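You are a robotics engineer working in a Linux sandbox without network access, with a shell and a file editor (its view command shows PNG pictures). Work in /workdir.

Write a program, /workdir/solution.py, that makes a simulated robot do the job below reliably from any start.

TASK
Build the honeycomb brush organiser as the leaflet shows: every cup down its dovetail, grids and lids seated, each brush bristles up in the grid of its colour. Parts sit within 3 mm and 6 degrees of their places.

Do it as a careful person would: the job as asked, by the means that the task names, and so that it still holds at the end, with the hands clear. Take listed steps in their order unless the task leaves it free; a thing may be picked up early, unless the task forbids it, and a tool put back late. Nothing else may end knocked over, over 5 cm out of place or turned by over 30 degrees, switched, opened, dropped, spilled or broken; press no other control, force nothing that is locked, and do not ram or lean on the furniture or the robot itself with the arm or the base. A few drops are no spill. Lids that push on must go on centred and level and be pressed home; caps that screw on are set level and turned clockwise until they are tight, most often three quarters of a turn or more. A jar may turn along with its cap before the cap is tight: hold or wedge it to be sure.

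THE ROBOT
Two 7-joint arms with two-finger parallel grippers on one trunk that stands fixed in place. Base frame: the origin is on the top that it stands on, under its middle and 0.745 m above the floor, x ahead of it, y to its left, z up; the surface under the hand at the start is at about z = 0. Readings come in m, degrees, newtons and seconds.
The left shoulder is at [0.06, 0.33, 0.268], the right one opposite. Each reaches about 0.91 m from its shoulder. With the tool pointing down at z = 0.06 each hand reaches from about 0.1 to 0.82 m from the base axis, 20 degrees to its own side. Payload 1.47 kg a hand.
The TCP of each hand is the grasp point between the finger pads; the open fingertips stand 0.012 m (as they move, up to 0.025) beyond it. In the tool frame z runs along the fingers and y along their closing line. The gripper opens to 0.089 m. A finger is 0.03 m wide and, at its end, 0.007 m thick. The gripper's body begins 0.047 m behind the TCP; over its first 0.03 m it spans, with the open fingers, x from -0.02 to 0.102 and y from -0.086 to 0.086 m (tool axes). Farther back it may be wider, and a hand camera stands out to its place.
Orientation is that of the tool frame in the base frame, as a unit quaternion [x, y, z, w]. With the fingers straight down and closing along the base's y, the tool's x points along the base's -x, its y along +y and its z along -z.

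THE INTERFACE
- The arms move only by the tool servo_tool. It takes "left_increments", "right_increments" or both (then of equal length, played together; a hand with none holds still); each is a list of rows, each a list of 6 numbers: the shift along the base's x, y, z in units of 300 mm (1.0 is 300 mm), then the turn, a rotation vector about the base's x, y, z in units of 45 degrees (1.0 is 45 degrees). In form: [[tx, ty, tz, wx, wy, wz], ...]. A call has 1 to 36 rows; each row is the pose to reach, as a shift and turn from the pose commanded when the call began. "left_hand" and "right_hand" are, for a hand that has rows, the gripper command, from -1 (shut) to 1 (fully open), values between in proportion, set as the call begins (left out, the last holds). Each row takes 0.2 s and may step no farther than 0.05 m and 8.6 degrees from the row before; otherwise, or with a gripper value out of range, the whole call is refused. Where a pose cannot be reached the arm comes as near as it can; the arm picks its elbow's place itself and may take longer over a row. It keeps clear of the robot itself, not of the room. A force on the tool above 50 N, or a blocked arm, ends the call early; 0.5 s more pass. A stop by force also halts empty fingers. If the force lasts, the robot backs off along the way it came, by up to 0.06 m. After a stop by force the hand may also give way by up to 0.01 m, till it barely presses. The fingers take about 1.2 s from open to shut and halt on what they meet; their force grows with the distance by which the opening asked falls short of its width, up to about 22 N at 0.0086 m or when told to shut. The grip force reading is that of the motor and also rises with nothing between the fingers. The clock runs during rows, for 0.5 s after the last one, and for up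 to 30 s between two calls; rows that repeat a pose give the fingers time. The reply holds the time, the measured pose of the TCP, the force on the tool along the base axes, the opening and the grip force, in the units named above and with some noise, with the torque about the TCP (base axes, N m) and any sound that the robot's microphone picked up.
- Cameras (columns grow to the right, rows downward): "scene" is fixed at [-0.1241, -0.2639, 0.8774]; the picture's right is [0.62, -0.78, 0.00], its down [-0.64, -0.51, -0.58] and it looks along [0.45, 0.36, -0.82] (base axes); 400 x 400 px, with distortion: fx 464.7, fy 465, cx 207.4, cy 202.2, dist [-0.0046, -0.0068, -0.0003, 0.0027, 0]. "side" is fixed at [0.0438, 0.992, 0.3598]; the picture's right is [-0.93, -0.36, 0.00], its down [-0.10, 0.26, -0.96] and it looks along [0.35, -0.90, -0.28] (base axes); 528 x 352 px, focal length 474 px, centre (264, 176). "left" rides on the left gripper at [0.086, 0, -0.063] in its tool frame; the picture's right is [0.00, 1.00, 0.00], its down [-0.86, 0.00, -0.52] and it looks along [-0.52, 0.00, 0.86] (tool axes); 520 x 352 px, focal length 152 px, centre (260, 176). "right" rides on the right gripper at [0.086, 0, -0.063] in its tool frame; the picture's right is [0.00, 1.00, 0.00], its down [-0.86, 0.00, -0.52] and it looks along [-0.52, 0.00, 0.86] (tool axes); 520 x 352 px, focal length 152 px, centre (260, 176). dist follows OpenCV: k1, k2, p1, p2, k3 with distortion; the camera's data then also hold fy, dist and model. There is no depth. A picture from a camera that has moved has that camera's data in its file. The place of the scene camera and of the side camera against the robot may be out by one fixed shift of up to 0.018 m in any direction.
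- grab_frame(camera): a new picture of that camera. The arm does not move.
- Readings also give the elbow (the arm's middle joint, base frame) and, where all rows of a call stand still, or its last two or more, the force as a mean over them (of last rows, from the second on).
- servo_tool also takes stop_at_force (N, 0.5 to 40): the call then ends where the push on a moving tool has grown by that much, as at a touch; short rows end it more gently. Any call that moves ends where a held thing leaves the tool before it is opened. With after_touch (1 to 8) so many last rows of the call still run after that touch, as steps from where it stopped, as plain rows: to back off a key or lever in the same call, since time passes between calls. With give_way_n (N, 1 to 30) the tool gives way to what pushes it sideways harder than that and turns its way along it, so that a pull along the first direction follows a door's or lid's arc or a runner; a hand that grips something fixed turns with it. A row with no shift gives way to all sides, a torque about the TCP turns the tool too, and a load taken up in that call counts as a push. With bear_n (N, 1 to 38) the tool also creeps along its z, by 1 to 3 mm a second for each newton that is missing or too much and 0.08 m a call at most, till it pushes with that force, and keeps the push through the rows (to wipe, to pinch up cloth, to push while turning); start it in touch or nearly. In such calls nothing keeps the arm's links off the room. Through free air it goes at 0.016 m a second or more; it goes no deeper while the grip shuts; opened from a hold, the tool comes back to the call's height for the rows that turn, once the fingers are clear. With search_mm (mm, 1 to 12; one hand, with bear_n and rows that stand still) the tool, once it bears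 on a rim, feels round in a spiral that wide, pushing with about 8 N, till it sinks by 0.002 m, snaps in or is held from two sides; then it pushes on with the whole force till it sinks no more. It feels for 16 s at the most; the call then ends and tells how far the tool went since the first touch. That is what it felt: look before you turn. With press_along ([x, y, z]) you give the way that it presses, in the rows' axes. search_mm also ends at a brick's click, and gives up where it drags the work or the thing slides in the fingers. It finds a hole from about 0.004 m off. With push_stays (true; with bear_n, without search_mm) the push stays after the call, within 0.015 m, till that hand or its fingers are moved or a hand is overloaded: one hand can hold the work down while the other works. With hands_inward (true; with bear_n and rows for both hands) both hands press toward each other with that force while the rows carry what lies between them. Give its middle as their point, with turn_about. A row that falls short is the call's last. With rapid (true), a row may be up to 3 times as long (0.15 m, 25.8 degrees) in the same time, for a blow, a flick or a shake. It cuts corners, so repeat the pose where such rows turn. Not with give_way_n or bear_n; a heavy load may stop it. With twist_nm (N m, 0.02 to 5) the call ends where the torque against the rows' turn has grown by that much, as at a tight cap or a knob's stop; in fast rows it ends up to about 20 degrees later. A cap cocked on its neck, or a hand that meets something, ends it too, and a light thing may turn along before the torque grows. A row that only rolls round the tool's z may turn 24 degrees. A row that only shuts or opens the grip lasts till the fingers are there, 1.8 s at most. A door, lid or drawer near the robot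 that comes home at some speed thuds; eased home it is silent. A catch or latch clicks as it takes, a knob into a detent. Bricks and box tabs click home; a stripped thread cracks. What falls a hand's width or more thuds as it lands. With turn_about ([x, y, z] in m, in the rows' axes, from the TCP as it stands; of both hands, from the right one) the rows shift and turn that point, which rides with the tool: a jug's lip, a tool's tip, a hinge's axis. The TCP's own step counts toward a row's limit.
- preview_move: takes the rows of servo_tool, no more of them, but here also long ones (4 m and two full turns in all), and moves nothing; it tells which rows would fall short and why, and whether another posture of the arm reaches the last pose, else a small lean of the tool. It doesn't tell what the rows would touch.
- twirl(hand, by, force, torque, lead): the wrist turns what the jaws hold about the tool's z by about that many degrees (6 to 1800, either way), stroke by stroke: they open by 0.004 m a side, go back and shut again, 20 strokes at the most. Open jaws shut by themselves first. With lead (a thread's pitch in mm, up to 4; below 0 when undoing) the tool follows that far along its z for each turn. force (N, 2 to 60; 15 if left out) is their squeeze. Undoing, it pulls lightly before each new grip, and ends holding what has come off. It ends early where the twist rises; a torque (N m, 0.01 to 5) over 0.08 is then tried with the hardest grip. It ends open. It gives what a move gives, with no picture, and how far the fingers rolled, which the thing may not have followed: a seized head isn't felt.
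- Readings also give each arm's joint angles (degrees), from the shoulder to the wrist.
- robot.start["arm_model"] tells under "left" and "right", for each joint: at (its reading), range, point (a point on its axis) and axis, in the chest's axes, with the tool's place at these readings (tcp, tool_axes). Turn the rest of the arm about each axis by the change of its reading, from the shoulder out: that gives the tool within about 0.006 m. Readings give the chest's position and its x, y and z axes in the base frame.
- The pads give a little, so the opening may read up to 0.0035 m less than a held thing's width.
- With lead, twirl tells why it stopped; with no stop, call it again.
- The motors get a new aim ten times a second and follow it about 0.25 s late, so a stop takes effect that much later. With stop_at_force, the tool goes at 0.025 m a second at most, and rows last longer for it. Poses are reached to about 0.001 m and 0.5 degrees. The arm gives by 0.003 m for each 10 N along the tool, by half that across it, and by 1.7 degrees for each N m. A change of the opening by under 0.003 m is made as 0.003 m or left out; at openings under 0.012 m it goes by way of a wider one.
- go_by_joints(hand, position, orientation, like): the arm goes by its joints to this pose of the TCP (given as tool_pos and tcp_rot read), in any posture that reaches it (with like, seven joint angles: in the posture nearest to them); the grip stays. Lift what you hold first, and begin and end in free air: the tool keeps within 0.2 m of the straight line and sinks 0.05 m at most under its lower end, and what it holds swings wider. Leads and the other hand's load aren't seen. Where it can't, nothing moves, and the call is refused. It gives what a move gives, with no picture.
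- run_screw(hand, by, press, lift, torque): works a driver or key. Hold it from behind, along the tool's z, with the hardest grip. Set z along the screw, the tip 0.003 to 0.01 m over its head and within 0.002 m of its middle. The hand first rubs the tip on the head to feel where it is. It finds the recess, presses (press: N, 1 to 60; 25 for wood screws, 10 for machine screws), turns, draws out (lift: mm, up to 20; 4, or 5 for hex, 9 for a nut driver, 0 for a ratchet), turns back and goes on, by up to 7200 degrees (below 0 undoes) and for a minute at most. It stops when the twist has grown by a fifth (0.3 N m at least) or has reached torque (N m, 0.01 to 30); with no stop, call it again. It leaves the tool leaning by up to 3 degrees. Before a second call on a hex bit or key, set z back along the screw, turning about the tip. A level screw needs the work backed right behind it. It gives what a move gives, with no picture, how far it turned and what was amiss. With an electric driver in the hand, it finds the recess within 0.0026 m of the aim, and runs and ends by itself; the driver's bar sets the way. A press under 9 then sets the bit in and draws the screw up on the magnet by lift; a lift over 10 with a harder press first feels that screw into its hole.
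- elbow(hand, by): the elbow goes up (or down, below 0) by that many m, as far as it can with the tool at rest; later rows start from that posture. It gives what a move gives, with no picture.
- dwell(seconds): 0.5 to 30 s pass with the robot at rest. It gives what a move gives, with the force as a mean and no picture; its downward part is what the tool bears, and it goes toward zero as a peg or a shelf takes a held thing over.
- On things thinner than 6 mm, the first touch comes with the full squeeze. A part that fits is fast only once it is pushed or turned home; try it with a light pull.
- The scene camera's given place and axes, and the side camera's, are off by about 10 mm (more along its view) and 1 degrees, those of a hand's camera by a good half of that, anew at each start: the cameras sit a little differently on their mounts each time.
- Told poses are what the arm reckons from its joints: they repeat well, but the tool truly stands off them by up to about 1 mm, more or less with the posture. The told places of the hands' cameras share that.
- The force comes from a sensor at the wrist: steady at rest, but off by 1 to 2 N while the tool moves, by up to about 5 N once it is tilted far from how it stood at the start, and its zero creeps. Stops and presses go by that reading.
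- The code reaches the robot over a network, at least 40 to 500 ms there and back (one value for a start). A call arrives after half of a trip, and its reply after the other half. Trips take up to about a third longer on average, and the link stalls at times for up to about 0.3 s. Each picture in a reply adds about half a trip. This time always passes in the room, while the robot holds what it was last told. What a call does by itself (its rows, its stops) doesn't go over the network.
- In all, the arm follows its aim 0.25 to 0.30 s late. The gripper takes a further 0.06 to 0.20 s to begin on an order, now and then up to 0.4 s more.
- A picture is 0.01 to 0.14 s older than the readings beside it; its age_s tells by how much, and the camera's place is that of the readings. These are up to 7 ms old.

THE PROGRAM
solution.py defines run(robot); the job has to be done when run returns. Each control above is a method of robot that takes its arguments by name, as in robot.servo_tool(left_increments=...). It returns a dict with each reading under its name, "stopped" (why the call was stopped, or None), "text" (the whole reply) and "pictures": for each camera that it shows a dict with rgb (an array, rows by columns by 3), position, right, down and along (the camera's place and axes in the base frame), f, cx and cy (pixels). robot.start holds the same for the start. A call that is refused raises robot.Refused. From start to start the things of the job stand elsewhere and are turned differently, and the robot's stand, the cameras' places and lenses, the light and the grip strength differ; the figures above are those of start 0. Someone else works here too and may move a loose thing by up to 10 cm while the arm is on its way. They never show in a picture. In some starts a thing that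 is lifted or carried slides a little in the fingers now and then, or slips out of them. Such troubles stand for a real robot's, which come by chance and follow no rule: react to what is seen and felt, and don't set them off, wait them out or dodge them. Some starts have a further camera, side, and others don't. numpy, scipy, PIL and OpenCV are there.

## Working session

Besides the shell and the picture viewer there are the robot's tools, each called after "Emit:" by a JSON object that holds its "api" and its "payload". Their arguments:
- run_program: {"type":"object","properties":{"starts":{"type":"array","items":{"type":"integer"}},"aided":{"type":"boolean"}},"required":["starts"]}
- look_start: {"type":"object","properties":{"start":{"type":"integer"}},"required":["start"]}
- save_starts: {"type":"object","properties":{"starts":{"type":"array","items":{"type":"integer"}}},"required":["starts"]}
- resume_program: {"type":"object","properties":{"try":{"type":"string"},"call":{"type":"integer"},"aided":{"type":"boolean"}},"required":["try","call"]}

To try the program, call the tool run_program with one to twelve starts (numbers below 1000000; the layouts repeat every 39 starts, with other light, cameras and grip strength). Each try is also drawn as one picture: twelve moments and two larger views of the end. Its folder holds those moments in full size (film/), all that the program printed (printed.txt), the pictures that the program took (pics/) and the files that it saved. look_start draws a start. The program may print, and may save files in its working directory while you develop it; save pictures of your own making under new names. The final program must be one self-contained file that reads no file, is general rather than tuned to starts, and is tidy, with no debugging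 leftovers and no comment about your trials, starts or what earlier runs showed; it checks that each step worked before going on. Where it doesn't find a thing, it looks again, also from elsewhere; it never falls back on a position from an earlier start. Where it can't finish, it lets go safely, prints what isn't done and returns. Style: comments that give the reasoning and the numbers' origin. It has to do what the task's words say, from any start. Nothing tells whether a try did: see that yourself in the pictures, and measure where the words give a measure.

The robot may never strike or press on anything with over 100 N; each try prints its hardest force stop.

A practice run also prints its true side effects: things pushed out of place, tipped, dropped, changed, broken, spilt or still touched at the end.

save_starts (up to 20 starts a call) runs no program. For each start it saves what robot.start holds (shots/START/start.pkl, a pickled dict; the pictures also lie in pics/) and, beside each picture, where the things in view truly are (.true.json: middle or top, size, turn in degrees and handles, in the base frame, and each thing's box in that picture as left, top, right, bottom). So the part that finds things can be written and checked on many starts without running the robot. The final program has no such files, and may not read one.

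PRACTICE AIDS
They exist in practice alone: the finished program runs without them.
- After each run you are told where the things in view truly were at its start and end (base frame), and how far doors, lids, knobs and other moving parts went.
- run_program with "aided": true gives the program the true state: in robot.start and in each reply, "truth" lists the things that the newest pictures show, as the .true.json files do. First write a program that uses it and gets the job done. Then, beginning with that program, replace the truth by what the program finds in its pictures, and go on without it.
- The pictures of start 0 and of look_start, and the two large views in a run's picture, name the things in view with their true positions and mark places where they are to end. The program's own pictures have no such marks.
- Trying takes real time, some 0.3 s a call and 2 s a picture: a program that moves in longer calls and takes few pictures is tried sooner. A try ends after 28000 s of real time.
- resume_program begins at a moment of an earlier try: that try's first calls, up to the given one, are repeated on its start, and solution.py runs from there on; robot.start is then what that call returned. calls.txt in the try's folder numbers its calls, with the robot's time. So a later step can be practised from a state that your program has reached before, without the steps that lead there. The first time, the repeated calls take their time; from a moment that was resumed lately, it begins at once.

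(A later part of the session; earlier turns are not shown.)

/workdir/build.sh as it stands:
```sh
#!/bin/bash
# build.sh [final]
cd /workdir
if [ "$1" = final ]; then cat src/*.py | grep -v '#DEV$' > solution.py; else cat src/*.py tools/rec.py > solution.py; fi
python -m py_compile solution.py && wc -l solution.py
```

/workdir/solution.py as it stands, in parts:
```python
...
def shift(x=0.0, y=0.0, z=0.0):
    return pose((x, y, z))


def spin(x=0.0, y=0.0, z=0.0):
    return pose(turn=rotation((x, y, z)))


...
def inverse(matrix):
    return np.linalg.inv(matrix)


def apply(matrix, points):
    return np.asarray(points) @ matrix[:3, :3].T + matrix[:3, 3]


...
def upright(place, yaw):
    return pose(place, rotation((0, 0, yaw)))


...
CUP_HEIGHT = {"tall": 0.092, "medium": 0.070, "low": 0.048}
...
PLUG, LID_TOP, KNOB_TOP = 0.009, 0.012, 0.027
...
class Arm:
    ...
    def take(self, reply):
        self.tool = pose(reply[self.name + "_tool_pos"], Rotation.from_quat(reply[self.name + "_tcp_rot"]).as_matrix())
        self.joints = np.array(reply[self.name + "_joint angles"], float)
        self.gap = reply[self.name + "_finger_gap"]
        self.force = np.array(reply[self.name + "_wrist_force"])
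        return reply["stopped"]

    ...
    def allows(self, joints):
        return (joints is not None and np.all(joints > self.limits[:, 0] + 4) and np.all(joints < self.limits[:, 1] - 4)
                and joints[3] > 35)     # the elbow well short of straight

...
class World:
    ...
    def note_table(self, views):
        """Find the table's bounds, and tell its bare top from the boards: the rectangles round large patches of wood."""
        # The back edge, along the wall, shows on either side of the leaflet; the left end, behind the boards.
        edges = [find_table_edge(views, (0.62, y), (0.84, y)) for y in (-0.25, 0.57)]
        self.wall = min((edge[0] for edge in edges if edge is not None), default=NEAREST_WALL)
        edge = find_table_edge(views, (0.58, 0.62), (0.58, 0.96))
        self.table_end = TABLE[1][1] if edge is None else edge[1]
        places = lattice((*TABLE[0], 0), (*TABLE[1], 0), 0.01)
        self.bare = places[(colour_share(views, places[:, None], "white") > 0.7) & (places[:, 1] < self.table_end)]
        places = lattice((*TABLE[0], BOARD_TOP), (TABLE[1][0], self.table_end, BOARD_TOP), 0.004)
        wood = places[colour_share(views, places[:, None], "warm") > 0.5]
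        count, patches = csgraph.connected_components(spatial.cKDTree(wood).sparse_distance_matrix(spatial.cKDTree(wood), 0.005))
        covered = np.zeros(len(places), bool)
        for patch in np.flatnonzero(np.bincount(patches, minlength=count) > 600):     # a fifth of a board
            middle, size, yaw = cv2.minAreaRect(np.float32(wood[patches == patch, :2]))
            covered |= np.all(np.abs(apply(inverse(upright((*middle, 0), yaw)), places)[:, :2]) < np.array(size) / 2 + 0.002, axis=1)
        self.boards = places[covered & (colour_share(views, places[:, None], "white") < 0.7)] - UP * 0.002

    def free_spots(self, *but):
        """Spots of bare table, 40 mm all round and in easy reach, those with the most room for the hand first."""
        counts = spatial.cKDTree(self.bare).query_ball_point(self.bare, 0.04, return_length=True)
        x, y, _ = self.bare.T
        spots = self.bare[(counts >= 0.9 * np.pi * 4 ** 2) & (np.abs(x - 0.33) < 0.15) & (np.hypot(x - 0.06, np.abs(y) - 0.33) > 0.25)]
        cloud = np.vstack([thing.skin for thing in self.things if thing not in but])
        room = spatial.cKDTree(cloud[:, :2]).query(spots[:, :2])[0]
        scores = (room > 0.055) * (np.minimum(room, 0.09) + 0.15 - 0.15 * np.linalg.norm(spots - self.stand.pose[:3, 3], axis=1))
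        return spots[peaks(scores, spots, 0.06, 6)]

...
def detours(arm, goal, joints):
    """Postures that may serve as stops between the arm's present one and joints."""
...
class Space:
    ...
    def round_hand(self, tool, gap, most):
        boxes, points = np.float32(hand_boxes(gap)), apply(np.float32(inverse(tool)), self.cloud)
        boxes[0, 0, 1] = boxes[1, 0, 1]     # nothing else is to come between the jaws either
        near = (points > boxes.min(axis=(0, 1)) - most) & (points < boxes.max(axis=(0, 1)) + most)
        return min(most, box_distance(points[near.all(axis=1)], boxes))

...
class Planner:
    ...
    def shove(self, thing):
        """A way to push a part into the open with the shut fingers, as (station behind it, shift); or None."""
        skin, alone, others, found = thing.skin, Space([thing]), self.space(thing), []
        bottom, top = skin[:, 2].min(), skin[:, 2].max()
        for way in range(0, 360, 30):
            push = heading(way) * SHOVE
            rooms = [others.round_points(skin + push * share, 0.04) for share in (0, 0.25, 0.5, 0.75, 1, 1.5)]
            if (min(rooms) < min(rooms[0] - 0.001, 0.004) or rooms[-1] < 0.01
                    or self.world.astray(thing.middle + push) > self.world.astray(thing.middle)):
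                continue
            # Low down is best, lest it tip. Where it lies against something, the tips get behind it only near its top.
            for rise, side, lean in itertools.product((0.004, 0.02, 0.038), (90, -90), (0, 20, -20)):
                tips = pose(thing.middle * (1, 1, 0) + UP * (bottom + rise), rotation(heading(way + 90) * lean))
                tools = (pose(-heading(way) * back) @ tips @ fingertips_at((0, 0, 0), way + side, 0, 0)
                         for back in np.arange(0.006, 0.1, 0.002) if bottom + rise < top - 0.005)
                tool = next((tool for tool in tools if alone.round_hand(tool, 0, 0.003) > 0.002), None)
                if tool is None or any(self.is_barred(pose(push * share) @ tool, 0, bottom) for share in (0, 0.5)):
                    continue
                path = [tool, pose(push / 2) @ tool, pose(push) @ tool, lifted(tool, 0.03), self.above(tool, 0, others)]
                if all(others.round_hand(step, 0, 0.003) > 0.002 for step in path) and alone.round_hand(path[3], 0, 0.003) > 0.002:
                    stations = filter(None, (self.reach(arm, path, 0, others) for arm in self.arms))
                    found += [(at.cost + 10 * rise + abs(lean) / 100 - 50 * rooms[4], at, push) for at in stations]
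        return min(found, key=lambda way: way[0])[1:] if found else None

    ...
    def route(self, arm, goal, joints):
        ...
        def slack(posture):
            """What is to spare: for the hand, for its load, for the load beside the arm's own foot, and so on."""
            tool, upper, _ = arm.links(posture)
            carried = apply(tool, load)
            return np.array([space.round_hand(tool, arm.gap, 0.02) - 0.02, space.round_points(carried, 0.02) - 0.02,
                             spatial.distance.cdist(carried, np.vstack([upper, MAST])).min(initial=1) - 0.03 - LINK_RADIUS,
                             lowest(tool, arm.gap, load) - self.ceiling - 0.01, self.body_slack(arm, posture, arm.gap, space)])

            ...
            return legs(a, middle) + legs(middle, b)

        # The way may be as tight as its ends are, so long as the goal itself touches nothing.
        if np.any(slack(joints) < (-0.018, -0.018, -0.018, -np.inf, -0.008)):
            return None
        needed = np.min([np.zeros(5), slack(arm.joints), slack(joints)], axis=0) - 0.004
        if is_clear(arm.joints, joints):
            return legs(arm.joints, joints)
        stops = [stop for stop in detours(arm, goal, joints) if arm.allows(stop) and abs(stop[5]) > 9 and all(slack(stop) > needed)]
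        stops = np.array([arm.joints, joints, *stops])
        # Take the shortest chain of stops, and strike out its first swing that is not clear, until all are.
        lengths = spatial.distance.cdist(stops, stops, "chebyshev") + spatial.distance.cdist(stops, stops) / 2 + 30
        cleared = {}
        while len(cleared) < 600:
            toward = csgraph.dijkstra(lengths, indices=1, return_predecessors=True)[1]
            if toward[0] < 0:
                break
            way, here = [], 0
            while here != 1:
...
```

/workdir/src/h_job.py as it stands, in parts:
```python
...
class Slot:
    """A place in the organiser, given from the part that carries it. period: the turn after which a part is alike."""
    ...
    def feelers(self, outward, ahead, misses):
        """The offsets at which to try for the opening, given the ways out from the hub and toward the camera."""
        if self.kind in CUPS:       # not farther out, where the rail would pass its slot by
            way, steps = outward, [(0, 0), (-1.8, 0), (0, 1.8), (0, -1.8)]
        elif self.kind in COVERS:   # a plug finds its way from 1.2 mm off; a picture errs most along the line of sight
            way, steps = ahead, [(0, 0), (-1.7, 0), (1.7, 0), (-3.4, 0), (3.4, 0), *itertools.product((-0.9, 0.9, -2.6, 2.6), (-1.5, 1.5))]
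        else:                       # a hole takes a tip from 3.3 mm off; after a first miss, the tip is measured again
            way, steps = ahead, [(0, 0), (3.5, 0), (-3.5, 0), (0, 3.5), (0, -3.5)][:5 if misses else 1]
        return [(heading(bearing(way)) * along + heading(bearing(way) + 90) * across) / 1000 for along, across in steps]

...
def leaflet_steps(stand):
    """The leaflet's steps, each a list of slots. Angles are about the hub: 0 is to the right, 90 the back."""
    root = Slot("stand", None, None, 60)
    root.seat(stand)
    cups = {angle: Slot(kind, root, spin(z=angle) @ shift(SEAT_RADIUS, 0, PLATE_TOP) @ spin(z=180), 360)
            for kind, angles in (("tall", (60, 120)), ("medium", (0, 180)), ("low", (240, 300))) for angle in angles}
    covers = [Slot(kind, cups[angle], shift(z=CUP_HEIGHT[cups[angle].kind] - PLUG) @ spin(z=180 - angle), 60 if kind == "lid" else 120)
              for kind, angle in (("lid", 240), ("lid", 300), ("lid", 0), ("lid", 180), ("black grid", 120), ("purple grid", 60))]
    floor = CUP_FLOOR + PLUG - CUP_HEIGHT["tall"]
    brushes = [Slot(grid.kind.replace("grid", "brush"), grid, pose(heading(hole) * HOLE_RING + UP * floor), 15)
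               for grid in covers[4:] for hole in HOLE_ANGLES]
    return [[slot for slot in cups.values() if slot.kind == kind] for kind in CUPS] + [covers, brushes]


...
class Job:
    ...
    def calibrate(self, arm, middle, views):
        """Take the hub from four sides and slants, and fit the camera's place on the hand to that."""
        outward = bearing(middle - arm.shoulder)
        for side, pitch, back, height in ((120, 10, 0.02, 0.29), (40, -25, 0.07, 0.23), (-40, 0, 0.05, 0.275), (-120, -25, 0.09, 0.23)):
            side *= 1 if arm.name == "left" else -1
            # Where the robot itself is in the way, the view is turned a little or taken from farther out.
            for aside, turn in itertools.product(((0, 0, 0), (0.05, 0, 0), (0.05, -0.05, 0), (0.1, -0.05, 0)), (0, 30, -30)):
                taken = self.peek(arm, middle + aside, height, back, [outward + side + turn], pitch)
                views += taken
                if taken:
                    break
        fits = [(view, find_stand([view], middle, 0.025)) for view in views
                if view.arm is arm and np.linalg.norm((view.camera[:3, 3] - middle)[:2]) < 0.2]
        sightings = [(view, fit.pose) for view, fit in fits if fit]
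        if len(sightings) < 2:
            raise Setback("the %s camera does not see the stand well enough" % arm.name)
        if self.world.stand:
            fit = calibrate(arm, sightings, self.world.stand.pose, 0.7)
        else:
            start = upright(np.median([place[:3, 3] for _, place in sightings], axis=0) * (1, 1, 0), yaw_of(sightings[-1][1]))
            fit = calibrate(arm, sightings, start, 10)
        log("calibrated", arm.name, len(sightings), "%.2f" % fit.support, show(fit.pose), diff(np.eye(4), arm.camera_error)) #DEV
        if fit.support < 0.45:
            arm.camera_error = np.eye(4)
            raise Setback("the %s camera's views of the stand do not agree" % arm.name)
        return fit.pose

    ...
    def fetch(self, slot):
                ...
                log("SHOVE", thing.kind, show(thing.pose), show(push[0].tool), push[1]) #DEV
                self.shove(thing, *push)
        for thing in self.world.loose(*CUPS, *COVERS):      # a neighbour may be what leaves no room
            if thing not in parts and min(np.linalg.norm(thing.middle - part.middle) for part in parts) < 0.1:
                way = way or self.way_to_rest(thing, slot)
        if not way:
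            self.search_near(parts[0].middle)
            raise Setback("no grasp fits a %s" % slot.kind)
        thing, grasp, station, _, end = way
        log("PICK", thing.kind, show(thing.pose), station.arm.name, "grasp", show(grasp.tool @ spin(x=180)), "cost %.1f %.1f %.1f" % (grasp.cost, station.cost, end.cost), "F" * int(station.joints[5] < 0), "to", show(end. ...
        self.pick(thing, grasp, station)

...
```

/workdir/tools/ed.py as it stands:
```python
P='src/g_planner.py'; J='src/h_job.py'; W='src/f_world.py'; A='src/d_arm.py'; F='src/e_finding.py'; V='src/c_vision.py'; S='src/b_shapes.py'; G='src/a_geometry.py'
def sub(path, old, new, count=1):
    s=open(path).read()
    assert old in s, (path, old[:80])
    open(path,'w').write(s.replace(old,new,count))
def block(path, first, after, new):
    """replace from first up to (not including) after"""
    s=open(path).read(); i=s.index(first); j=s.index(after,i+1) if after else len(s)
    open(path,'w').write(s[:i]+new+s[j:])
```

```bash
cd /workdir; ./py - <<'EOF'
from ed import *
sub(A, '''        self.force = np.array(reply[self.name + "_wrist_force"])
''', '''        self.force = np.array(reply[self.name + "_wrist_force"]) #DEV
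''')
sub(W, '''            covered |= np.all(np.abs(apply(inverse(upright((*middle, 0), yaw)), places)[:, :2]) < np.array(size) / 2 + 0.002, axis=1)
''', '''            on_board = apply(inverse(upright((*middle, 0), yaw)), places)[:, :2]
            covered |= np.all(np.abs(on_board) < np.array(size) / 2 + 0.002, axis=1)
''')
sub(W, '''        spots = self.bare[(counts >= 0.9 * np.pi * 4 ** 2) & (np.abs(x - 0.33) < 0.15) & (np.hypot(x - 0.06, np.abs(y) - 0.33) > 0.25)]
''', '''        handy = (np.abs(x - 0.33) < 0.15) & (np.hypot(x - 0.06, np.abs(y) - 0.33) > 0.25)
        spots = self.bare[handy & (counts >= 0.9 * np.pi * 4 ** 2)]
''')
sub(P, '''                if all(others.round_hand(step, 0, 0.003) > 0.002 for step in path) and alone.round_hand(path[3], 0, 0.003) > 0.002:
''', '''                if min(alone.round_hand(path[3], 0, 0.003), *(others.round_hand(step, 0, 0.003) for step in path)) > 0.002:
''')
sub(P, '''        stops = [stop for stop in detours(arm, goal, joints) if arm.allows(stop) and abs(stop[5]) > 9 and all(slack(stop) > needed)]
''', '''        stops = [stop for stop in detours(arm, goal, joints)
                 if arm.allows(stop) and abs(stop[5]) > 9 and all(slack(stop) > needed)]
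''')
sub(J, '''            way, steps = ahead, [(0, 0), (-1.7, 0), (1.7, 0), (-3.4, 0), (3.4, 0), *itertools.product((-0.9, 0.9, -2.6, 2.6), (-1.5, 1.5))]
''', '''            way, steps = ahead, [(0, 0), (-1.7, 0), (1.7, 0), (-3.4, 0), (3.4, 0)]
            steps += itertools.product((-0.9, 0.9, -2.6, 2.6), (-1.5, 1.5))
''')
sub(J, '''    covers = [Slot(kind, cups[angle], shift(z=CUP_HEIGHT[cups[angle].kind] - PLUG) @ spin(z=180 - angle), 60 if kind == "lid" else 120)
''', '''    covers = [Slot(kind, cups[angle], shift(z=CUP_HEIGHT[cups[angle].kind] - PLUG) @ spin(z=180 - angle),
                   60 if kind == "lid" else 120)
''')
sub(J, '''        for side, pitch, back, height in ((120, 10, 0.02, 0.29), (40, -25, 0.07, 0.23), (-40, 0, 0.05, 0.275), (-120, -25, 0.09, 0.23)):
''', '''        views = (120, 10, 0.02, 0.29), (40, -25, 0.07, 0.23), (-40, 0, 0.05, 0.275), (-120, -25, 0.09, 0.23)
        for side, pitch, back, height in views:
''')
sub(J, '''        thing, grasp, station, _, end = way
''', '''        thing, grasp, station = way[:3]
        end = way[4] #DEV
''')
EOF
sed -n 186,208p src/h_job.py; ./build.sh; ./py -m pyflakes solution.py 2>&1 | head
```

```text
            views += self.peek(arm, point, 0.3, 0, bearing(arm.shoulder - point) + np.array([35, -35, 80, -80]), 15)
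        return views

    def calibrate(self, arm, middle, views):
        """Take the hub from four sides and slants, and fit the camera's place on the hand to that."""
        outward = bearing(middle - arm.shoulder)
        views = (120, 10, 0.02, 0.29), (40, -25, 0.07, 0.23), (-40, 0, 0.05, 0.275), (-120, -25, 0.09, 0.23)
        for side, pitch, back, height in views:
            side *= 1 if arm.name == "left" else -1
            # Where the robot itself is in the way, the view is turned a little or taken from farther out.
            for aside, turn in itertools.product(((0, 0, 0), (0.05, 0, 0), (0.05, -0.05, 0), (0.1, -0.05, 0)), (0, 30, -30)):
                taken = self.peek(arm, middle + aside, height, back, [outward + side + turn], pitch)
                views += taken
                if taken:
                    break
        fits = [(view, find_stand([view], middle, 0.025)) for view in views
                if view.arm is arm and np.linalg.norm((view.camera[:3, 3] - middle)[:2]) < 0.2]
        sightings = [(view, fit.pose) for view, fit in fits if fit]
        if len(sightings) < 2:
            raise Setback("the %s camera does not see the stand well enough" % arm.name)
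        if self.world.stand:
            fit = calibrate(arm, sightings, self.world.stand.pose, 0.7)
        else:
2635 solution.py
python3.13: No module named pyflakes
```

```bash
cd /workdir; ./py - <<'EOF'
from ed import *
sub(J, '''        views = (120, 10, 0.02, 0.29), (40, -25, 0.07, 0.23), (-40, 0, 0.05, 0.275), (-120, -25, 0.09, 0.23)
        for side, pitch, back, height in views:
''', '''        stances = (120, 10, 0.02, 0.29), (40, -25, 0.07, 0.23), (-40, 0, 0.05, 0.275), (-120, -25, 0.09, 0.23)
        for side, pitch, back, height in stances:
''')
EOF
./build.sh; diff <(cat src_bak_029/h_job.py) src/h_job.py | head -150; sed -n 172,196p src/f_world.py
```

```text
2635 solution.py
36c36,37
<             way, steps = ahead, [(0, 0), (-1.7, 0), (1.7, 0), (-3.4, 0), (3.4, 0), *itertools.product((-0.9, 0.9, -2.6, 2.6), (-1.5, 1.5))]
---
>             way, steps = ahead, [(0, 0), (-1.7, 0), (1.7, 0), (-3.4, 0), (3.4, 0)]
>             steps += itertools.product((-0.9, 0.9, -2.6, 2.6), (-1.5, 1.5))
68c69,70
<     covers = [Slot(kind, cups[angle], shift(z=CUP_HEIGHT[cups[angle].kind] - PLUG) @ spin(z=180 - angle), 60 if kind == "lid" else 120)
---
>     covers = [Slot(kind, cups[angle], shift(z=CUP_HEIGHT[cups[angle].kind] - PLUG) @ spin(z=180 - angle),
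>                    60 if kind == "lid" else 120)
182c184
<         for k, y in enumerate(ys + 0.02 * (self.scans // 2)):
---
>         for k, y in enumerate(ys + 0.02 * (self.scans // 2 % 4)):
190c192,193
<         for side, pitch, back, height in ((120, 10, 0.02, 0.29), (40, -25, 0.07, 0.23), (-40, 0, 0.05, 0.275), (-120, -25, 0.09, 0.23)):
---
>         stances = (120, 10, 0.02, 0.29), (40, -25, 0.07, 0.23), (-40, 0, 0.05, 0.275), (-120, -25, 0.09, 0.23)
>         for side, pitch, back, height in stances:
592c595,596
<         thing, grasp, station, _, end = way
---
>         thing, grasp, station = way[:3]
>         end = way[4] #DEV
675,677c679,680
<         for self.scans in range(3):
<             if self.attempt(self.survey):
<                 break
---
>         while not self.attempt(self.survey) and self.scans < 2:
>             self.scans += 1
705,707c708,712
<     finally:
<         job.count = -9 #DEV
<         job.finish()
---
>     except Exception as error:      # whatever it is, the hands have to let go and get clear
>         print("The work broke off: %r." % error)
>         print("CRASH", _tb.format_exc()) #DEV
>     job.count = -9 #DEV
>     job.finish()
        places = lattice((*TABLE[0], 0), (*TABLE[1], 0), 0.01)
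        self.bare = places[(colour_share(views, places[:, None], "white") > 0.7) & (places[:, 1] < self.table_end)]
        places = lattice((*TABLE[0], BOARD_TOP), (TABLE[1][0], self.table_end, BOARD_TOP), 0.004)
        wood = places[colour_share(views, places[:, None], "warm") > 0.5]
        count, patches = csgraph.connected_components(spatial.cKDTree(wood).sparse_distance_matrix(spatial.cKDTree(wood), 0.005))
        covered = np.zeros(len(places), bool)
        for patch in np.flatnonzero(np.bincount(patches, minlength=count) > 600):     # a fifth of a board
            middle, size, yaw = cv2.minAreaRect(np.float32(wood[patches == patch, :2]))
            on_board = apply(inverse(upright((*middle, 0), yaw)), places)[:, :2]
            covered |= np.all(np.abs(on_board) < np.array(size) / 2 + 0.002, axis=1)
        self.boards = places[covered & (colour_share(views, places[:, None], "white") < 0.7)] - UP * 0.002

    def free_spots(self, *but):
        """Spots of bare table, 40 mm all round and in easy reach, those with the most room for the hand first."""
        counts = spatial.cKDTree(self.bare).query_ball_point(self.bare, 0.04, return_length=True)
        x, y, _ = self.bare.T
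        handy = (np.abs(x - 0.33) < 0.15) & (np.hypot(x - 0.06, np.abs(y) - 0.33) > 0.25)
        spots = self.bare[handy & (counts >= 0.9 * np.pi * 4 ** 2)]
        cloud = np.vstack([thing.skin for thing in self.things if thing not in but])
        room = spatial.cKDTree(cloud[:, :2]).query(spots[:, :2])[0]
        scores = (room > 0.055) * (np.minimum(room, 0.09) + 0.15 - 0.15 * np.linalg.norm(spots - self.stand.pose[:3, 3], axis=1))
        return spots[peaks(scores, spots, 0.06, 6)]

    def place_rack(self):
        """The rack is a block that stands 20 mm out round the brushes' feet."""
```

Emit:
{"api": "run_program", "payload": {"starts": [100,143,103,71,55,82,87,89,41,59,62,77]}}

```text
start 100: the simulator could not run this start; take another

start 143: the simulator could not run this start; take another

start 103: the simulator could not run this start; take another

start 71: the simulator could not run this start; take another

start 55: the simulator could not run this start; take another

start 82: the simulator could not run this start; take another

start 87: the simulator could not run this start; take another

start 89: the simulator could not run this start; take another

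start 41: the simulator could not run this start; take another

start 59: the simulator could not run this start; take another

start 62: the program ran to its end; ended at 1052 s after 566 calls; force stops 0; side effects: none; picture: runs/030_start62/film.png
truly, at the start (base frame, m): honeycomb stand middle [0.278, 0.222, 0.036], turned -4.0 degrees; tall hexagon cup middle [0.274, 0.388, 0.054], turned -42.0 degrees; black brush grid middle [0.385, 0.0, 0.022], turned -90.0 degrees; black eye brush middle [0.365, -0.066, 0.088], turned -90.0 degrees; black eye brush middle [0.408, -0.111, 0.088], turned -90.0 degrees; black eye brush middle [0.365, -0.156, 0.088], turned -90.0 degrees; tall hexagon cup middle [0.413, 0.38, 0.054], turned 69.0 degrees; purple brush grid middle [0.317, -0.025, 0.022], turned -90.0 degrees; purple cheek brush middle [0.408, -0.066, 0.088], turned -90.0 degrees; purple cheek brush middle [0.365, -0.111, 0.088], turned -90.0 degrees; purple cheek brush middle [0.408, -0.156, 0.088], turned -90.0 degrees; medium hexagon cup middle [0.271, 0.48, 0.043], turned -4.0 degrees; hexagon lid middle [0.206, 0.015, 0.019], turned -70.0 degrees; medium hexagon cup middle [0.447, 0.495, 0.04], turned -90.0 degrees; hexagon lid middle [0.25, -0.075, 0.022], turned -90.0 degrees; low hexagon cup middle [0.255, 0.557, 0.032], turned 85.0 degrees
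truly, at the end (base frame, m): honeycomb stand middle [0.278, 0.222, 0.036], turned -4.0 degrees; tall hexagon cup middle [0.328, 0.218, 0.058], turned -4.0 degrees; black brush grid middle [0.307, 0.266, 0.109], turned -61.0 degrees; black eye brush middle [0.296, 0.261, 0.096], turned -28.0 degrees; black eye brush middle [0.319, 0.259, 0.096], turned -143.0 degrees; black eye brush middle [0.308, 0.28, 0.096], turned -65.0 degrees; tall hexagon cup middle [0.306, 0.264, 0.058], turned 57.0 degrees; purple brush grid middle [0.332, 0.218, 0.109], turned -63.0 degrees; purple cheek brush middle [0.333, 0.231, 0.096], turned -123.0 degrees; purple cheek brush middle [0.342, 0.21, 0.096], turned 26.0 degrees; purple cheek brush middle [0.321, 0.212, 0.096], turned 41.0 degrees; medium hexagon cup middle [0.3, 0.178, 0.047], turned -64.0 degrees; hexagon lid middle [0.227, 0.227, 0.065], turned -65.0 degrees; medium hexagon cup middle [0.257, 0.267, 0.047], turned 115.0 degrees; hexagon lid middle [0.256, 0.27, 0.087], turned -64.0 degrees; low hexagon cup middle [0.25, 0.181, 0.036], turned -125.0 degrees
Setback: the tall is not where it was.
Setback: the part or its place has shifted.
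Done: all 18 parts are in their places.
calls 565 sim 1051.7 real 2327 cpu 169

start 77: the simulator could not run this start; take another
```

```bash
cd /workdir; ls -d runs/030* runs/031* 2>/dev/null; for d in runs/030*; do echo $d; ls $d | head -8; done 2>/dev/null | head -60; cat /tmp/dryall.txt; wc -l /tmp/d1.txt /tmp/d2.txt; grep -cE "NOPLAN|NOROUTE|Traceback" /tmp/d1.txt /tmp/d2.txt; ps aux | grep -E "dry" | grep -v grep; df -h /workdir /tmp | cat; du -sh runs
```

```text
runs/030_start100
runs/030_start103
runs/030_start143
runs/030_start41
runs/030_start55
runs/030_start59
runs/030_start62
runs/030_start71
runs/030_start77
runs/030_start82
runs/030_start87
runs/030_start89
runs/030_start100
calls.pkl
log.txt
pics
printed.txt
solution.py
runs/030_start103
calls.pkl
log.txt
pics
printed.txt
solution.py
runs/030_start143
calls.pkl
log.txt
pics
printed.txt
solution.py
runs/030_start41
calls.pkl
log.txt
pics
printed.txt
solution.py
runs/030_start55
calls.pkl
log.txt
pics
printed.txt
solution.py
runs/030_start59
calls.pkl
log.txt
pics
printed.txt
solution.py
runs/030_start62
calls.pkl
calls.txt
film
film.png
log.txt
pics
printed.txt
solution.py
runs/030_start71
calls.pkl
log.txt
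pics
printed.txt
solution.py
runs/030_start77
calls.pkl
log.txt
pics
printed.txt
solution.py
runs/030_start82
calls.pkl
log.txt
2 30 76s loL:0.2/0.6/0.8Ff
4 42 86s taL:0.5/0.2/1.1Ff meL:0.0/0.6/0.5Ff
7 35 82s loL:0.2/0.6/0.8Ff
9 46 80s meL:0.2/0.6/0.5Ff loL:0.2/0.6/1.0Ff loL:0.3/0.6/0.7Ff^
12 64 70s loL:0.2/0.6/1.0Ff
14 31 79s meL:0.0/0.6/0.8Ff
16 37 77s meL:0.0/0.6/0.8Ff loL:0.5/0.6/0.7Ff
20 29 74s loL:0.5/0.6/0.5Ff
21 28 74s loL:0.2/0.6/1.3Ff
23 38 87s meL:0.0/0.6/0.8Ff loL:0.2/0.6/0.8Ff
24 34 66s loL:0.3/0.6/0.8Ff
26 31 88s loL:0.2/0.6/0.8Ff
28 30 66s loL:0.5/0.6/0.8Ff
30 30 76s loL:0.2/0.6/1.3Ff
33 32 72s loL:0.2/0.6/0.9Ff
34 23 73s meL:1.0/0.6/0.4
35 35 71s loL:0.5/0.6/0.8Ff
36 42 81s meL:1.0/0.0/0.5 loL:0.3/0.6/0.8Ff loL:0.3/0.6/1.1Ff^
37 36 77s meL:0.2/0.2/0.6Ff
   20 /tmp/d1.txt
   19 /tmp/d2.txt
   39 total
/tmp/d1.txt:0
/tmp/d2.txt:0
Filesystem      Size  Used Avail Use% Mounted on
/dev/vda        252G   12G   70G  15% /
/dev/vda        252G   12G   70G  15% /
9.7G	runs
```

```bash
cd /workdir; for d in runs/030*; do echo "== $d  pics $(ls $d/pics | wc -l) size $(du -sh $d | cut -f1)"; ls -la --time-style=full-iso $d | awk '{print $7, $5, $9}' | tail -n +4 | tr '\n' ';' | sed 's/\.[0-9]* / /g'; echo; tail -n 3 $d/printed.txt | cut -c1-250; tail -n 2 $d/log.txt | cut -c1-200; done
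```

```text
== runs/030_start100  pics 52 size 21M
03:42:54 4096 .link;03:42:54 14290555 calls.pkl;03:42:56 2040 log.txt;03:42:54 4096 pics;03:41:22 0 printed.txt;03:41:21 142218 solution.py;
64 travel right (0.378 0.211 0.210 y1 t155) [66, 24, 0, 93, -28, 56, -100] 1
66 calibrated right 4 0.81 (0.363 0.210 0.000 y-90 t0) d(-0.7 1.9 -6.7|0.1 0.3 -0.0)
== runs/030_start103  pics 52 size 21M
03:42:42 4096 .link;03:42:42 14290636 calls.pkl;03:42:44 2045 log.txt;03:42:42 4096 pics;03:40:50 0 printed.txt;03:40:50 142218 solution.py;
77 travel right (0.312 0.208 0.210 y36 t155) [68, 12, 0, 113, -23, 36, -131] 1
80 calibrated right 5 0.78 (0.300 0.200 0.000 y-90 t0) d(-5.7 -7.1 -6.9|-0.2 0.2 0.2)
== runs/030_start143  pics 52 size 21M
03:42:07 4096 .link;03:42:07 14294448 calls.pkl;03:42:08 2038 log.txt;03:42:07 4096 pics;03:40:21 0 printed.txt;03:40:20 142218 solution.py;
69 travel right (0.308 0.099 0.210 y1 t155) [68, 0, 0, 125, -31, 49, -94] 1
71 calibrated right 6 0.80 (0.294 0.098 0.000 y-117 t0) d(7.7 1.5 3.6|-0.6 -0.6 0.2)
== runs/030_start41  pics 52 size 22M
03:42:54 4096 .link;03:42:54 14290634 calls.pkl;03:42:57 2038 log.txt;03:42:54 4096 pics;03:41:22 0 printed.txt;03:41:21 142218 solution.py;
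60 travel right (0.345 0.214 0.210 y8 t155) [69, 20, 0, 99, -28, 52, -103] 1
62 calibrated right 5 0.78 (0.281 0.212 0.000 y-67 t0) d(4.2 1.0 14.6|-0.1 0.1 -0.0)
== runs/030_start55  pics 52 size 21M
03:41:58 4096 .link;03:41:58 14292425 calls.pkl;03:41:58 2042 log.txt;03:41:58 4096 pics;03:40:20 0 printed.txt;03:40:19 142218 solution.py;
60 travel right (0.319 0.233 0.210 y40 t155) [68, 16, 0, 108, -20, 35, -138] 1
63 calibrated right 5 0.81 (0.258 0.224 0.000 y-71 t0) d(0.9 -4.0 -7.3|-0.8 0.1 0.3)
== runs/030_start59  pics 52 size 21M
03:42:03 4096 .link;03:42:03 14292537 calls.pkl;03:42:04 2041 log.txt;03:42:03 4096 pics;03:40:20 0 printed.txt;03:40:20 142218 solution.py;
62 travel right (0.298 0.206 0.210 y37 t155) [69, 10, 0, 115, -23, 35, -131] 1
65 calibrated right 5 0.83 (0.287 0.197 0.000 y-107 t0) d(6.2 -2.3 -0.8|0.1 -0.4 0.5)
== runs/030_start62  pics 298 size 117M
04:20:14 83251425 calls.pkl;00:00:00 13147 calls.txt;04:20:42 4096 film;00:00:00 1307809 film.png;04:20:14 34811 log.txt;04:20:04 12288 pics;04:20:14 162 printed.txt;03:41:21 142218 solution.py;
Setback: the part or its place has shifted.
Done: all 18 parts are in their places.
calls 565 sim 1051.7 real 2327 cpu 169
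Done: all 18 parts are in their places.
calls 565 sim 1051.7 real 2327 cpu 169
== runs/030_start71  pics 52 size 21M
03:43:02 4096 .link;03:43:02 14290553 calls.pkl;03:43:04 2039 log.txt;03:43:02 4096 pics;03:41:21 0 printed.txt;03:41:21 142218 solution.py;
67 travel right (0.417 0.210 0.210 y-2 t155) [63, 28, 0, 87, -27, 57, -101] 1
69 calibrated right 4 0.66 (0.403 0.212 0.000 y-88 t0) d(-3.7 6.0 -13.9|1.2 0.3 -0.4)
== runs/030_start77  pics 52 size 21M
03:42:37 4096 .link;03:42:37 14294491 calls.pkl;03:42:39 2038 log.txt;03:42:37 4096 pics;03:40:50 0 printed.txt;03:40:50 142218 solution.py;
69 travel right (0.326 0.143 0.210 y2 t155) [68, 8, 0, 114, -30, 51, -96] 1
71 calibrated right 5 0.83 (0.312 0.143 0.000 y-103 t0) d(2.1 -3.8 -4.3|-0.1 0.1 0.0)
== runs/030_start82  pics 52 size 22M
03:42:43 4096 .link;03:42:43 14294364 calls.pkl;03:42:46 2038 log.txt;03:42:43 4096 pics;03:40:49 0 printed.txt;03:40:48 142218 solution.py;
82 travel right (0.266 0.141 0.210 y15 t155) [73, 1, 0, 124, -30, 46, -102] 1
84 calibrated right 5 0.78 (0.201 0.187 0.000 y-67 t0) d(8.6 -5.3 6.1|0.0 0.6 -0.3)
== runs/030_start87  pics 52 size 21M
03:42:05 4096 .link;03:42:05 14296483 calls.pkl;03:42:07 2037 log.txt;03:42:05 4096 pics;03:40:20 0 printed.txt;03:40:20 142218 solution.py;
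65 travel right (0.275 0.142 0.210 y14 t155) [72, 2, 0, 123, -30, 46, -102] 2
70 calibrated right 5 0.82 (0.212 0.187 0.000 y-110 t0) d(0.8 -0.5 0.3|0.0 -0.2 0.1)
== runs/030_start89  pics 52 size 21M
03:42:33 4096 .link;03:42:33 14290465 calls.pkl;03:42:34 2042 log.txt;03:42:33 4096 pics;03:40:51 0 printed.txt;03:40:51 142218 solution.py;
65 travel right (0.333 0.232 0.210 y35 t155) [67, 17, 0, 106, -22, 38, -133] 1
68 calibrated right 5 0.78 (0.322 0.223 0.000 y-78 t0) d(-4.9 0.2 -16.5|0.1 -0.2 -0.5)
```

```bash
cd /workdir; cat tools/rec.py | head -80; sed -n 20,60p runs/030_start62/log.txt | cut -c1-170; ls -la --time-style=full-iso runs/030_start62/pics | awk '{print $7, $9}' | sed 's/\.[0-9]* / /' | grep png | sed -n 20,34p
```

```text
# ---- development only: record every call ----
import pickle as _pk, time as _tm, traceback as _tb
_NAMES={'tall':'tall','medium':'medium','low':'low','lid':'lid','black brush grid':'black grid','purple brush grid':'purple grid','black eye':'black brush','purple cheek':'purple brush','stand':'stand'}
def _kind(t): return ([v for k,v in _NAMES.items() if k in t['name']]+[None])[0]
def _centre(kind,place): return apply(place,(.0031 if kind in CUPS else 0,0,SHAPES[kind].middle[2]))
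class _Rec:
    def __init__(s,robot):
        s._r=robot; s.start=robot.start; s.Refused=robot.Refused; s.f=open('calls.pkl','wb'); s.n=0; s.t=0; s.truth=None; s.last={}; s.views=[]
        _pk.dump(('start',{},dict(robot.start,pictures={c:dict(p) for c,p in robot.start['pictures'].items()})),s.f)
    def truly(s,thing):
        c=[t for t in s.truth or () if _kind(t)==thing.kind]
        if not c: return ''
        m=_centre(thing.kind,thing.pose); t=min(c,key=lambda t:np.linalg.norm(m-t['centre']))
        e=JOB.busy.tool[:3,:3].T@(np.array(t['centre'])-m)*1000
        return 'TRUE(%.1f %.1f %.1f t%d/%.1f)'%(*e,t['tilt'],tilt_of(thing.pose))
    def __getattr__(s,name):
        def call(**k):
            try: r=getattr(s._r,name)(**k)
            except s.Refused as e:
                _pk.dump((name,k,{'refused':str(e)}),s.f); s.f.flush(); print('   REFUSED',name,str(e)[:300]); raise
            s.n+=1; s.t=r.get('time',s.t); s.truth=r.get('truth',s.truth); extra={}
            if name=='grab_frame':
                a=[a for a in JOB.arms if a.name==k['camera']][0]
                extra['snap']=dict(held=a.held and a.held.kind,grasp=a.held and a.grasp.tool.copy(),taken=a.held and a.grasp.taken.copy(),err=a.camera_error.copy(),
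                    things=[(t.kind,t.pose.copy(),bool(t.slot)) for t in JOB.world.things if t is not a.held and t.kind!='rack'])
                if s.truth: s.views=s.views[-3:]+[s.truth]
            _pk.dump((name,k,dict(r,pictures={c:dict(p) for c,p in (r.get('pictures') or {}).items()},**extra)),s.f); s.f.flush()
            if r.get('stopped') and 'as much as was asked' not in r['stopped']: print('   STOP',s.n,name,r['stopped'][:200])
            for l in r.get('text','').split('\n'):
                if 'sound' in l or 'heard' in l or 'thud' in l: print('   SOUND',s.n,l[:200])
            return r
        return call
    def verdict(s):
        T={(t['name'],tuple(t['centre'])):t for tr in s.views for t in tr}.values()
        st=[t for t in T if _kind(t)=='stand']
        if not st or not JOB.world.stand: return
        P=like_turn(upright(np.array(st[-1]['centre'])*(1,1,0),st[-1]['yaw']),JOB.world.stand.pose); out=[]
        def nominal(slot): return P if slot.base is None else nominal(slot.base)@slot.offset
        for slot in JOB.slots():
            N=nominal(slot); m=_centre(slot.kind,N); c=[t for t in T if _kind(t)==slot.kind]
            if not c: out.append(slot.kind+'?'); continue
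            t=min(c,key=lambda t:np.linalg.norm(m-t['centre'])); e=(t['centre']-m)*1000
            dy=0 if slot.kind in BRUSHES else wrap(t['yaw']-yaw_of(N)-180*(slot.kind in CUPS),slot.period)
            out.append('%s %.1f,%.0f t%d y%.0f'%(''.join(w[0] for w in slot.kind.split()) if ' ' in slot.kind else slot.kind[:2],np.hypot(*e[:2]),e[2],t['tilt'],dy))
        print('VERDICT',' | '.join(out))
_run=run
def run(robot):
    t=_tm.time(); c=_tm.process_time(); rec=_Rec(robot)
    global DEV, print; DEV=rec
    import builtins; lf=open('log.txt','w')
    def print(*a):
        builtins.print(*a,file=lf,flush=True)
        if str(a[0])[:1].isupper() or str(a[0]).startswith('calls'): builtins.print(*a)
    try: _run(rec); rec.verdict()
    except SystemError: print('DEV ABORT')
    except Exception: print('CRASH',_tb.format_exc())
    finally: print('calls',rec.n,'sim',rec.t,'real',round(_tm.time()-t),'cpu',round(_tm.process_time()-c))
58 travel right (0.377 0.018 0.217 y120 t165) [54, 5, 0, 112, -15, 69, 120] 1
60 travel right (0.197 0.080 0.217 y143 t165) [78, -2, 0, 120, -15, 68, 122] 1
63 travel right (0.296 0.264 0.213 y128 t170) [72, 42, 0, 59, -8, 85, 124] 2
69 travel right (0.249 0.206 0.210 y-152 t155) [64, 39, 0, 63, 14, 98, 35] 1
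72 travel right (0.290 0.188 0.212 y178 t180) [66, 19, 0, 95, 0, 66, -42] 1
76 travel right (0.344 0.224 0.210 y8 t155) [69, 22, 0, 97, -28, 52, -104] 1
79 calibrated right 5 0.78 (0.279 0.222 0.000 y-64 t0) d(-1.5 -8.1 -6.8|0.0 0.0 -0.1)
79 world stand(0.279 0.222 0.000 y-64 t0); leaflet(0.526 0.192 0.003 y3 t30); black brush(0.365 -0.156 0.009 y0 t0); black brush(0.365 -0.065 0.008 y10 t0); black brush(0
79 PICK tall (0.415 0.384 0.007 y-110 t0) left grasp (-0.003 -0.002 0.092 y30 t0) cost 0.0 0.0 0.2  to (0.309 0.266 0.012 y-124 t0)
79 travel right (0.205 -0.777 0.300 y-2 t180) [-72, -2, 0, 107, 0, 75, 0] 2
85 travel left (0.414 0.388 0.176 y-53 t180) [-9, -18, 0, 144, 0, 53, -89] 1
90 sight tall 0.53 77 like 1.00 d(-0.6 -1.0 -0.3|-0.9 -0.2 -0.3)
90 rail [[0, -24, -17, -15, -15, -25], [-30, -30, -30, -30, -30, -30]]
93 sight tall 0.63 82 like 1.00 d(0.2 -1.8 2.0|-0.8 -0.1 -0.6)
93 rail [[0, -25, -15, -15, -15, -26], [-30, -30, -30, -30, -30, -30]]
97 down d(-0.3 0.2 -0.5|0.0 0.1 0.4) [-0.2 -0.2 -0.3]
99 grip 0.0512 [-0.1 -0.5  0. ]
102 travel left (0.309 0.271 0.222 y21 t180) [13, -45, 0, 155, 0, 70, -81] 1
104   free 0.58 > 0.58 88 d(-0.6 1.7 -0.2|0.3 -1.2 -0.1)
104 held tall d(-2.2 1.3 -0.1|0.3 -1.1 -0.1) 
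104 hub 0.76 95 d(-0.0 -0.0 -0.0|0.0 -0.0 0.3)
108   free 0.57 > 0.57 93 d(-0.5 1.5 -0.4|0.2 -1.2 -0.1)
108 held tall d(-2.1 1.2 -0.2|0.2 -1.1 -0.1) 
108 hub 0.76 97 d(-0.3 0.3 0.0|0.0 -0.0 0.0)
113 entry [0. 0. 0.] d(0.4 -0.1 0.6|0.1 -0.0 0.3) [-0.1 -0.5 -0.5]
117 lower 5 d(-0.7 -0.6 1.1|0.1 0.1 0.1) [-2.1 -0.6  0.3]
122 hub 0.74 98 d(-0.1 -0.1 0.0|0.0 -0.0 0.0)
122 seated? tall 0.61 78 d(-0.1 -0.1 0.3|-0.5 -0.3 -0.7) home 0.57 d(-0.2 0.4 0.0|-0.0 -0.0 -0.3)
122 rail after [1, -1, 0, 0, 0, 0] mouth 12
122 PICK tall (0.278 0.386 0.008 y138 t1) left grasp (-0.003 0.002 0.092 y-30 t0) cost 0.0 0.7 0.2  to (0.331 0.219 0.012 y176 t0)
122 travel left (0.278 0.382 0.176 y147 t179) [-13, -52, 0, 166, 0, 66, 95] 1
130 sight tall 0.58 77 like 1.00 d(-0.1 -0.5 -1.1|0.4 0.4 -0.2)
130 rail [[0, -21, -23, -18, -16, -15], [-30, -30, -30, -30, -30, -30]]
133 sight tall 0.15 82 like 0.08 d(0.3 0.6 -1.5|1.5 0.1 -0.8)
Setback: the tall is not where it was.
136 travel left (0.311 0.397 0.180 y-70 t175) [-11, -41, 0, 159, -6, 62, 102] 1
137 travel left (0.311 0.397 0.180 y-100 t175) [-11, -43, 0, 162, -5, 60, 71] 1
140 travel left (0.311 0.397 0.180 y180 t175) [-16, -46, 0, 164, 2, 58, -17] 1
144 travel left (0.311 0.397 0.180 y100 t175) [-19, -41, 0, 159, 6, 62, -102] 1
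148 world stand(0.279 0.223 0.000 y-64 t0); leaflet(0.526 0.192 0.003 y3 t30); black brush(0.365 -0.156 0.009 y0 t0); black brush(0.365 -0.065 0.008 y10 t0); black brush(
148 travel left (0.361 0.403 0.180 y99 t175) [-17, -28, 0, 152, 6, 57, -101] 1
00:00:00 043_right.png
00:00:00 046_right.png
00:00:00 048_right.png
00:00:00 052_right.png
00:00:00 055_right.png
00:00:00 057_right.png
00:00:00 060_right.png
00:00:00 066_left.png
00:00:00 070_left.png
00:00:00 077_left.png
00:00:00 080_left.png
00:00:00 090_left.png
00:00:00 094_left.png
00:00:00 097_left.png
00:00:00 101_left.png
```

```bash
cd /workdir; sed -n 140,300p src/h_job.py
```

```text
            self.move(station.arm, station.tool if goal is None else goal, station.joints)
        except Unreachable:
            self.planner.refused.append(station)
            raise

    def rise(self, arm, stand_off=0.0):
        """Draw the hand back along its fingers, then lift it above the things."""
        backed = arm.aim @ shift(z=-stand_off)
        goal = self.planner.above(backed, arm.gap, self.planner.space(arm.held), load_of(arm.held, arm.grasp))
        if stand_off:
            arm.glide(backed, 0.06)
        if gap_between(goal, backed)[0] > 0.002:
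            arm.glide(goal, 0.1)

    def peek(self, arm, point, height, back, sides, pitch):
        """A picture from a viewpoint, as a list: empty if the arm cannot get there."""
        station = self.planner.viewpoint(arm, point, height, back, sides, pitch)
        with contextlib.suppress(Unreachable):
            if station:
                self.travel(station)
                return [arm.look()]
        return []

    def look_round(self, arm, point, count=3, back=0.08, pitch=5):
        """Pictures of a point from several sides. The lens is wide: the hand need not come nearer than 0.26 m to its foot."""
        way = (point - arm.shoulder) * (1, 1, 0)
        point = point + unit(way) * max(0, 0.26 - np.linalg.norm(way))
        outward = bearing(way) + 25 * (self.scans % 3)
        sides = np.linspace(-120, 120, count) * (1 if (arm.joints[6] > 0) == (arm.name == "right") else -1)
        return [view for side in sides
                for view in self.peek(arm, point, 0.25, back, outward + side + np.array([0, 25, -25]), pitch)]

    def look_over(self, arm, point):
        """The same from above and then aslant, which shows heights and how the brushes lean."""
        return self.look_round(arm, point, 3) + self.look_round(arm, point, 4, 0.17, -15)

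    def nearer_arm(self, point):
        return self.busy if self.busy.held else self.arms[int(point[1] < -0.05)]

    # Finding things.
    def scan(self, arm):
        """Pictures from 0.3 m up, in a zigzag over the arm's half of the table. Each new scan takes other places."""
        ys = np.arange(0.1, 0.7, 0.08) if arm.name == "left" else np.arange(-0.36, 0.1, 0.08)
        views = []
        for k, y in enumerate(ys + 0.02 * (self.scans // 2 % 4)):
            point = np.array([0.25 if (k + self.scans) % 2 else 0.41, y, 0])
            views += self.peek(arm, point, 0.3, 0, bearing(arm.shoulder - point) + np.array([35, -35, 80, -80]), 15)
        return views

    def calibrate(self, arm, middle, views):
        """Take the hub from four sides and slants, and fit the camera's place on the hand to that."""
        outward = bearing(middle - arm.shoulder)
        stances = (120, 10, 0.02, 0.29), (40, -25, 0.07, 0.23), (-40, 0, 0.05, 0.275), (-120, -25, 0.09, 0.23)
        for side, pitch, back, height in stances:
            side *= 1 if arm.name == "left" else -1
            # Where the robot itself is in the way, the view is turned a little or taken from farther out.
            for aside, turn in itertools.product(((0, 0, 0), (0.05, 0, 0), (0.05, -0.05, 0), (0.1, -0.05, 0)), (0, 30, -30)):
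                taken = self.peek(arm, middle + aside, height, back, [outward + side + turn], pitch)
                views += taken
                if taken:
                    break
        fits = [(view, find_stand([view], middle, 0.025)) for view in views
                if view.arm is arm and np.linalg.norm((view.camera[:3, 3] - middle)[:2]) < 0.2]
        sightings = [(view, fit.pose) for view, fit in fits if fit]
        if len(sightings) < 2:
            raise Setback("the %s camera does not see the stand well enough" % arm.name)
        if self.world.stand:
            fit = calibrate(arm, sightings, self.world.stand.pose, 0.7)
        else:
            start = upright(np.median([place[:3, 3] for _, place in sightings], axis=0) * (1, 1, 0), yaw_of(sightings[-1][1]))
            fit = calibrate(arm, sightings, start, 10)
        log("calibrated", arm.name, len(sightings), "%.2f" % fit.support, show(fit.pose), diff(np.eye(4), arm.camera_error)) #DEV
        if fit.support < 0.45:
            arm.camera_error = np.eye(4)
            raise Setback("the %s camera's views of the stand do not agree" % arm.name)
        return fit.pose

    def survey(self):
        """Find the stand, calibrate both cameras on it, and find the leaflet and the parts."""
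        left, right = self.arms
        self.world.things.clear()
        self.world.stand = None
        views = self.scan(left)
        fits = [find_stand([view], view.camera[:3, 3], 0.16) for view in views if view.camera[1, 3] < 0.45]
        fit = max(filter(None, fits), key=lambda fit: fit.support * np.sqrt(fit.seen), default=None)
        if not fit:
            raise Setback("the stand is not in sight")
        place = self.calibrate(left, fit.pose[:3, 3] * (1, 1, 0), views)
        # The stand is alike from six sides. Its back, for the tall cups, is the side away from the robot.
        self.world.stand = self.world.add("stand", like_turn(place, spin(z=-90)))
        views += self.scan(right)
        self.calibrate(right, place[:3, 3], views)
        leaflet = find_leaflet(views)
        if not leaflet:
            raise Setback("the leaflet is not in sight")
        self.world.add("leaflet", leaflet.pose)
        self.world.note_table(views)
        self.steps = leaflet_steps(self.world.stand)
        self.world.seek(views, CUPS + COVERS)
        self.report() #DEV
        brushes = self.world.of_kind(*BRUSHES)
        if brushes and any(map(self.world.missing, BRUSHES)):     # in their rack they hide each other
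            self.search_near(np.mean([brush.middle for brush in brushes], axis=0), ())
        if any(map(self.world.missing, KIT)):
            self.search_table(CUPS + COVERS)

    def report(self): #DEV
        log("world", "; ".join(t.kind + show(t.pose) + (str(t.votes.round().astype(int).tolist()) if t.kind in CUPS else "") for t in self.world.things), "missing", [k for k in KIT if self.world.missing(k)]) #DEV

    def search_table(self, may_lie):
        self.scans += 1
        views = [view for arm in (self.busy, self.planner.other(self.busy)) for view in self.scan(arm)]
        self.world.review(views)
        self.world.seek(views, may_lie)
        self.report() #DEV

    def search_near(self, point, may_lie=KIT):
        """Look for missing parts round a point: someone may have moved one by 0.1 m, or it fell there."""
        views = self.look_round(self.nearer_arm(point), point, 4)
        self.world.review(views)
        self.world.seek(views, may_lie, point, 0.15)
        self.report() #DEV

    def lose(self, thing, why):
        self.world.things.remove(thing)
        self.lost_at = thing.middle
        raise Setback("the %s %s" % (thing.kind, why))

    def sight(self, arm, thing):
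        """Settle a loose part's pose in a new picture."""
        view, others, before = arm.look(), self.world.bodies(thing), thing.pose
        slack = (2, 2, 1, 1.5, 1.5, 0.01) if thing.kind in BRUSHES else (3, 3, 2, 3, 3, 4)
        fit = refine(fitting_shape(thing.kind), thing.pose, [view], others, slack)
        log("sight", thing.kind, "%.2f %d" % (fit.support, fit.seen), "like %.2f" % likeness(thing.kind, fit.pose, [view], others), diff(before, fit.pose)) #DEV
        if fit.support < REFUTED:
            self.lose(thing, "is not where it was")
        # One picture tells a thin rod's distance to 1 mm, half as well as the earlier ones from several sides.
        if thing.kind not in BRUSHES or np.linalg.norm(apply(fit.pose, thing.shape.middle) - thing.middle) > 0.0025:
            thing.pose = fit.pose
        if thing.kind in CUPS:
            thing.weigh([view], others)
            log("rail", thing.votes.round().astype(int).tolist()) #DEV
        if gap_between(before, thing.pose)[1] > 20:
            raise Setback("the %s is turned otherwise than it seemed" % thing.kind)

    def study(self, cup):
        """Make sure of a cup's rail and mouth: look along one that lies, and from all round if doubt remains."""
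        arm, others = self.nearer_arm(cup.middle), self.world.bodies(cup)
        for end in (0, 180) if lies(cup.pose) else ():
            sides = bearing(cup.pose[:3, 2]) % 180 + end + np.array([0, 20, -20, 40, -40])
            cup.weigh(self.peek(arm, cup.middle, 0.2, 0.19, sides, -15), others)
            log("ends", show(cup.pose), cup.votes.round().astype(int).tolist()) #DEV
        if cup.in_doubt:
            cup.weigh(self.look_round(arm, cup.middle), others)
            log("more rail", cup.votes.round().astype(int).tolist()) #DEV

    def follow_stand(self, arm, view):
        if not self.world.track_stand([view]):
            self.rise(arm)
            self.world.track_stand(self.look_round(arm, self.world.stand.pose[:3, 3]), search_round=True)
            raise Setback("the stand is not where it was")
```

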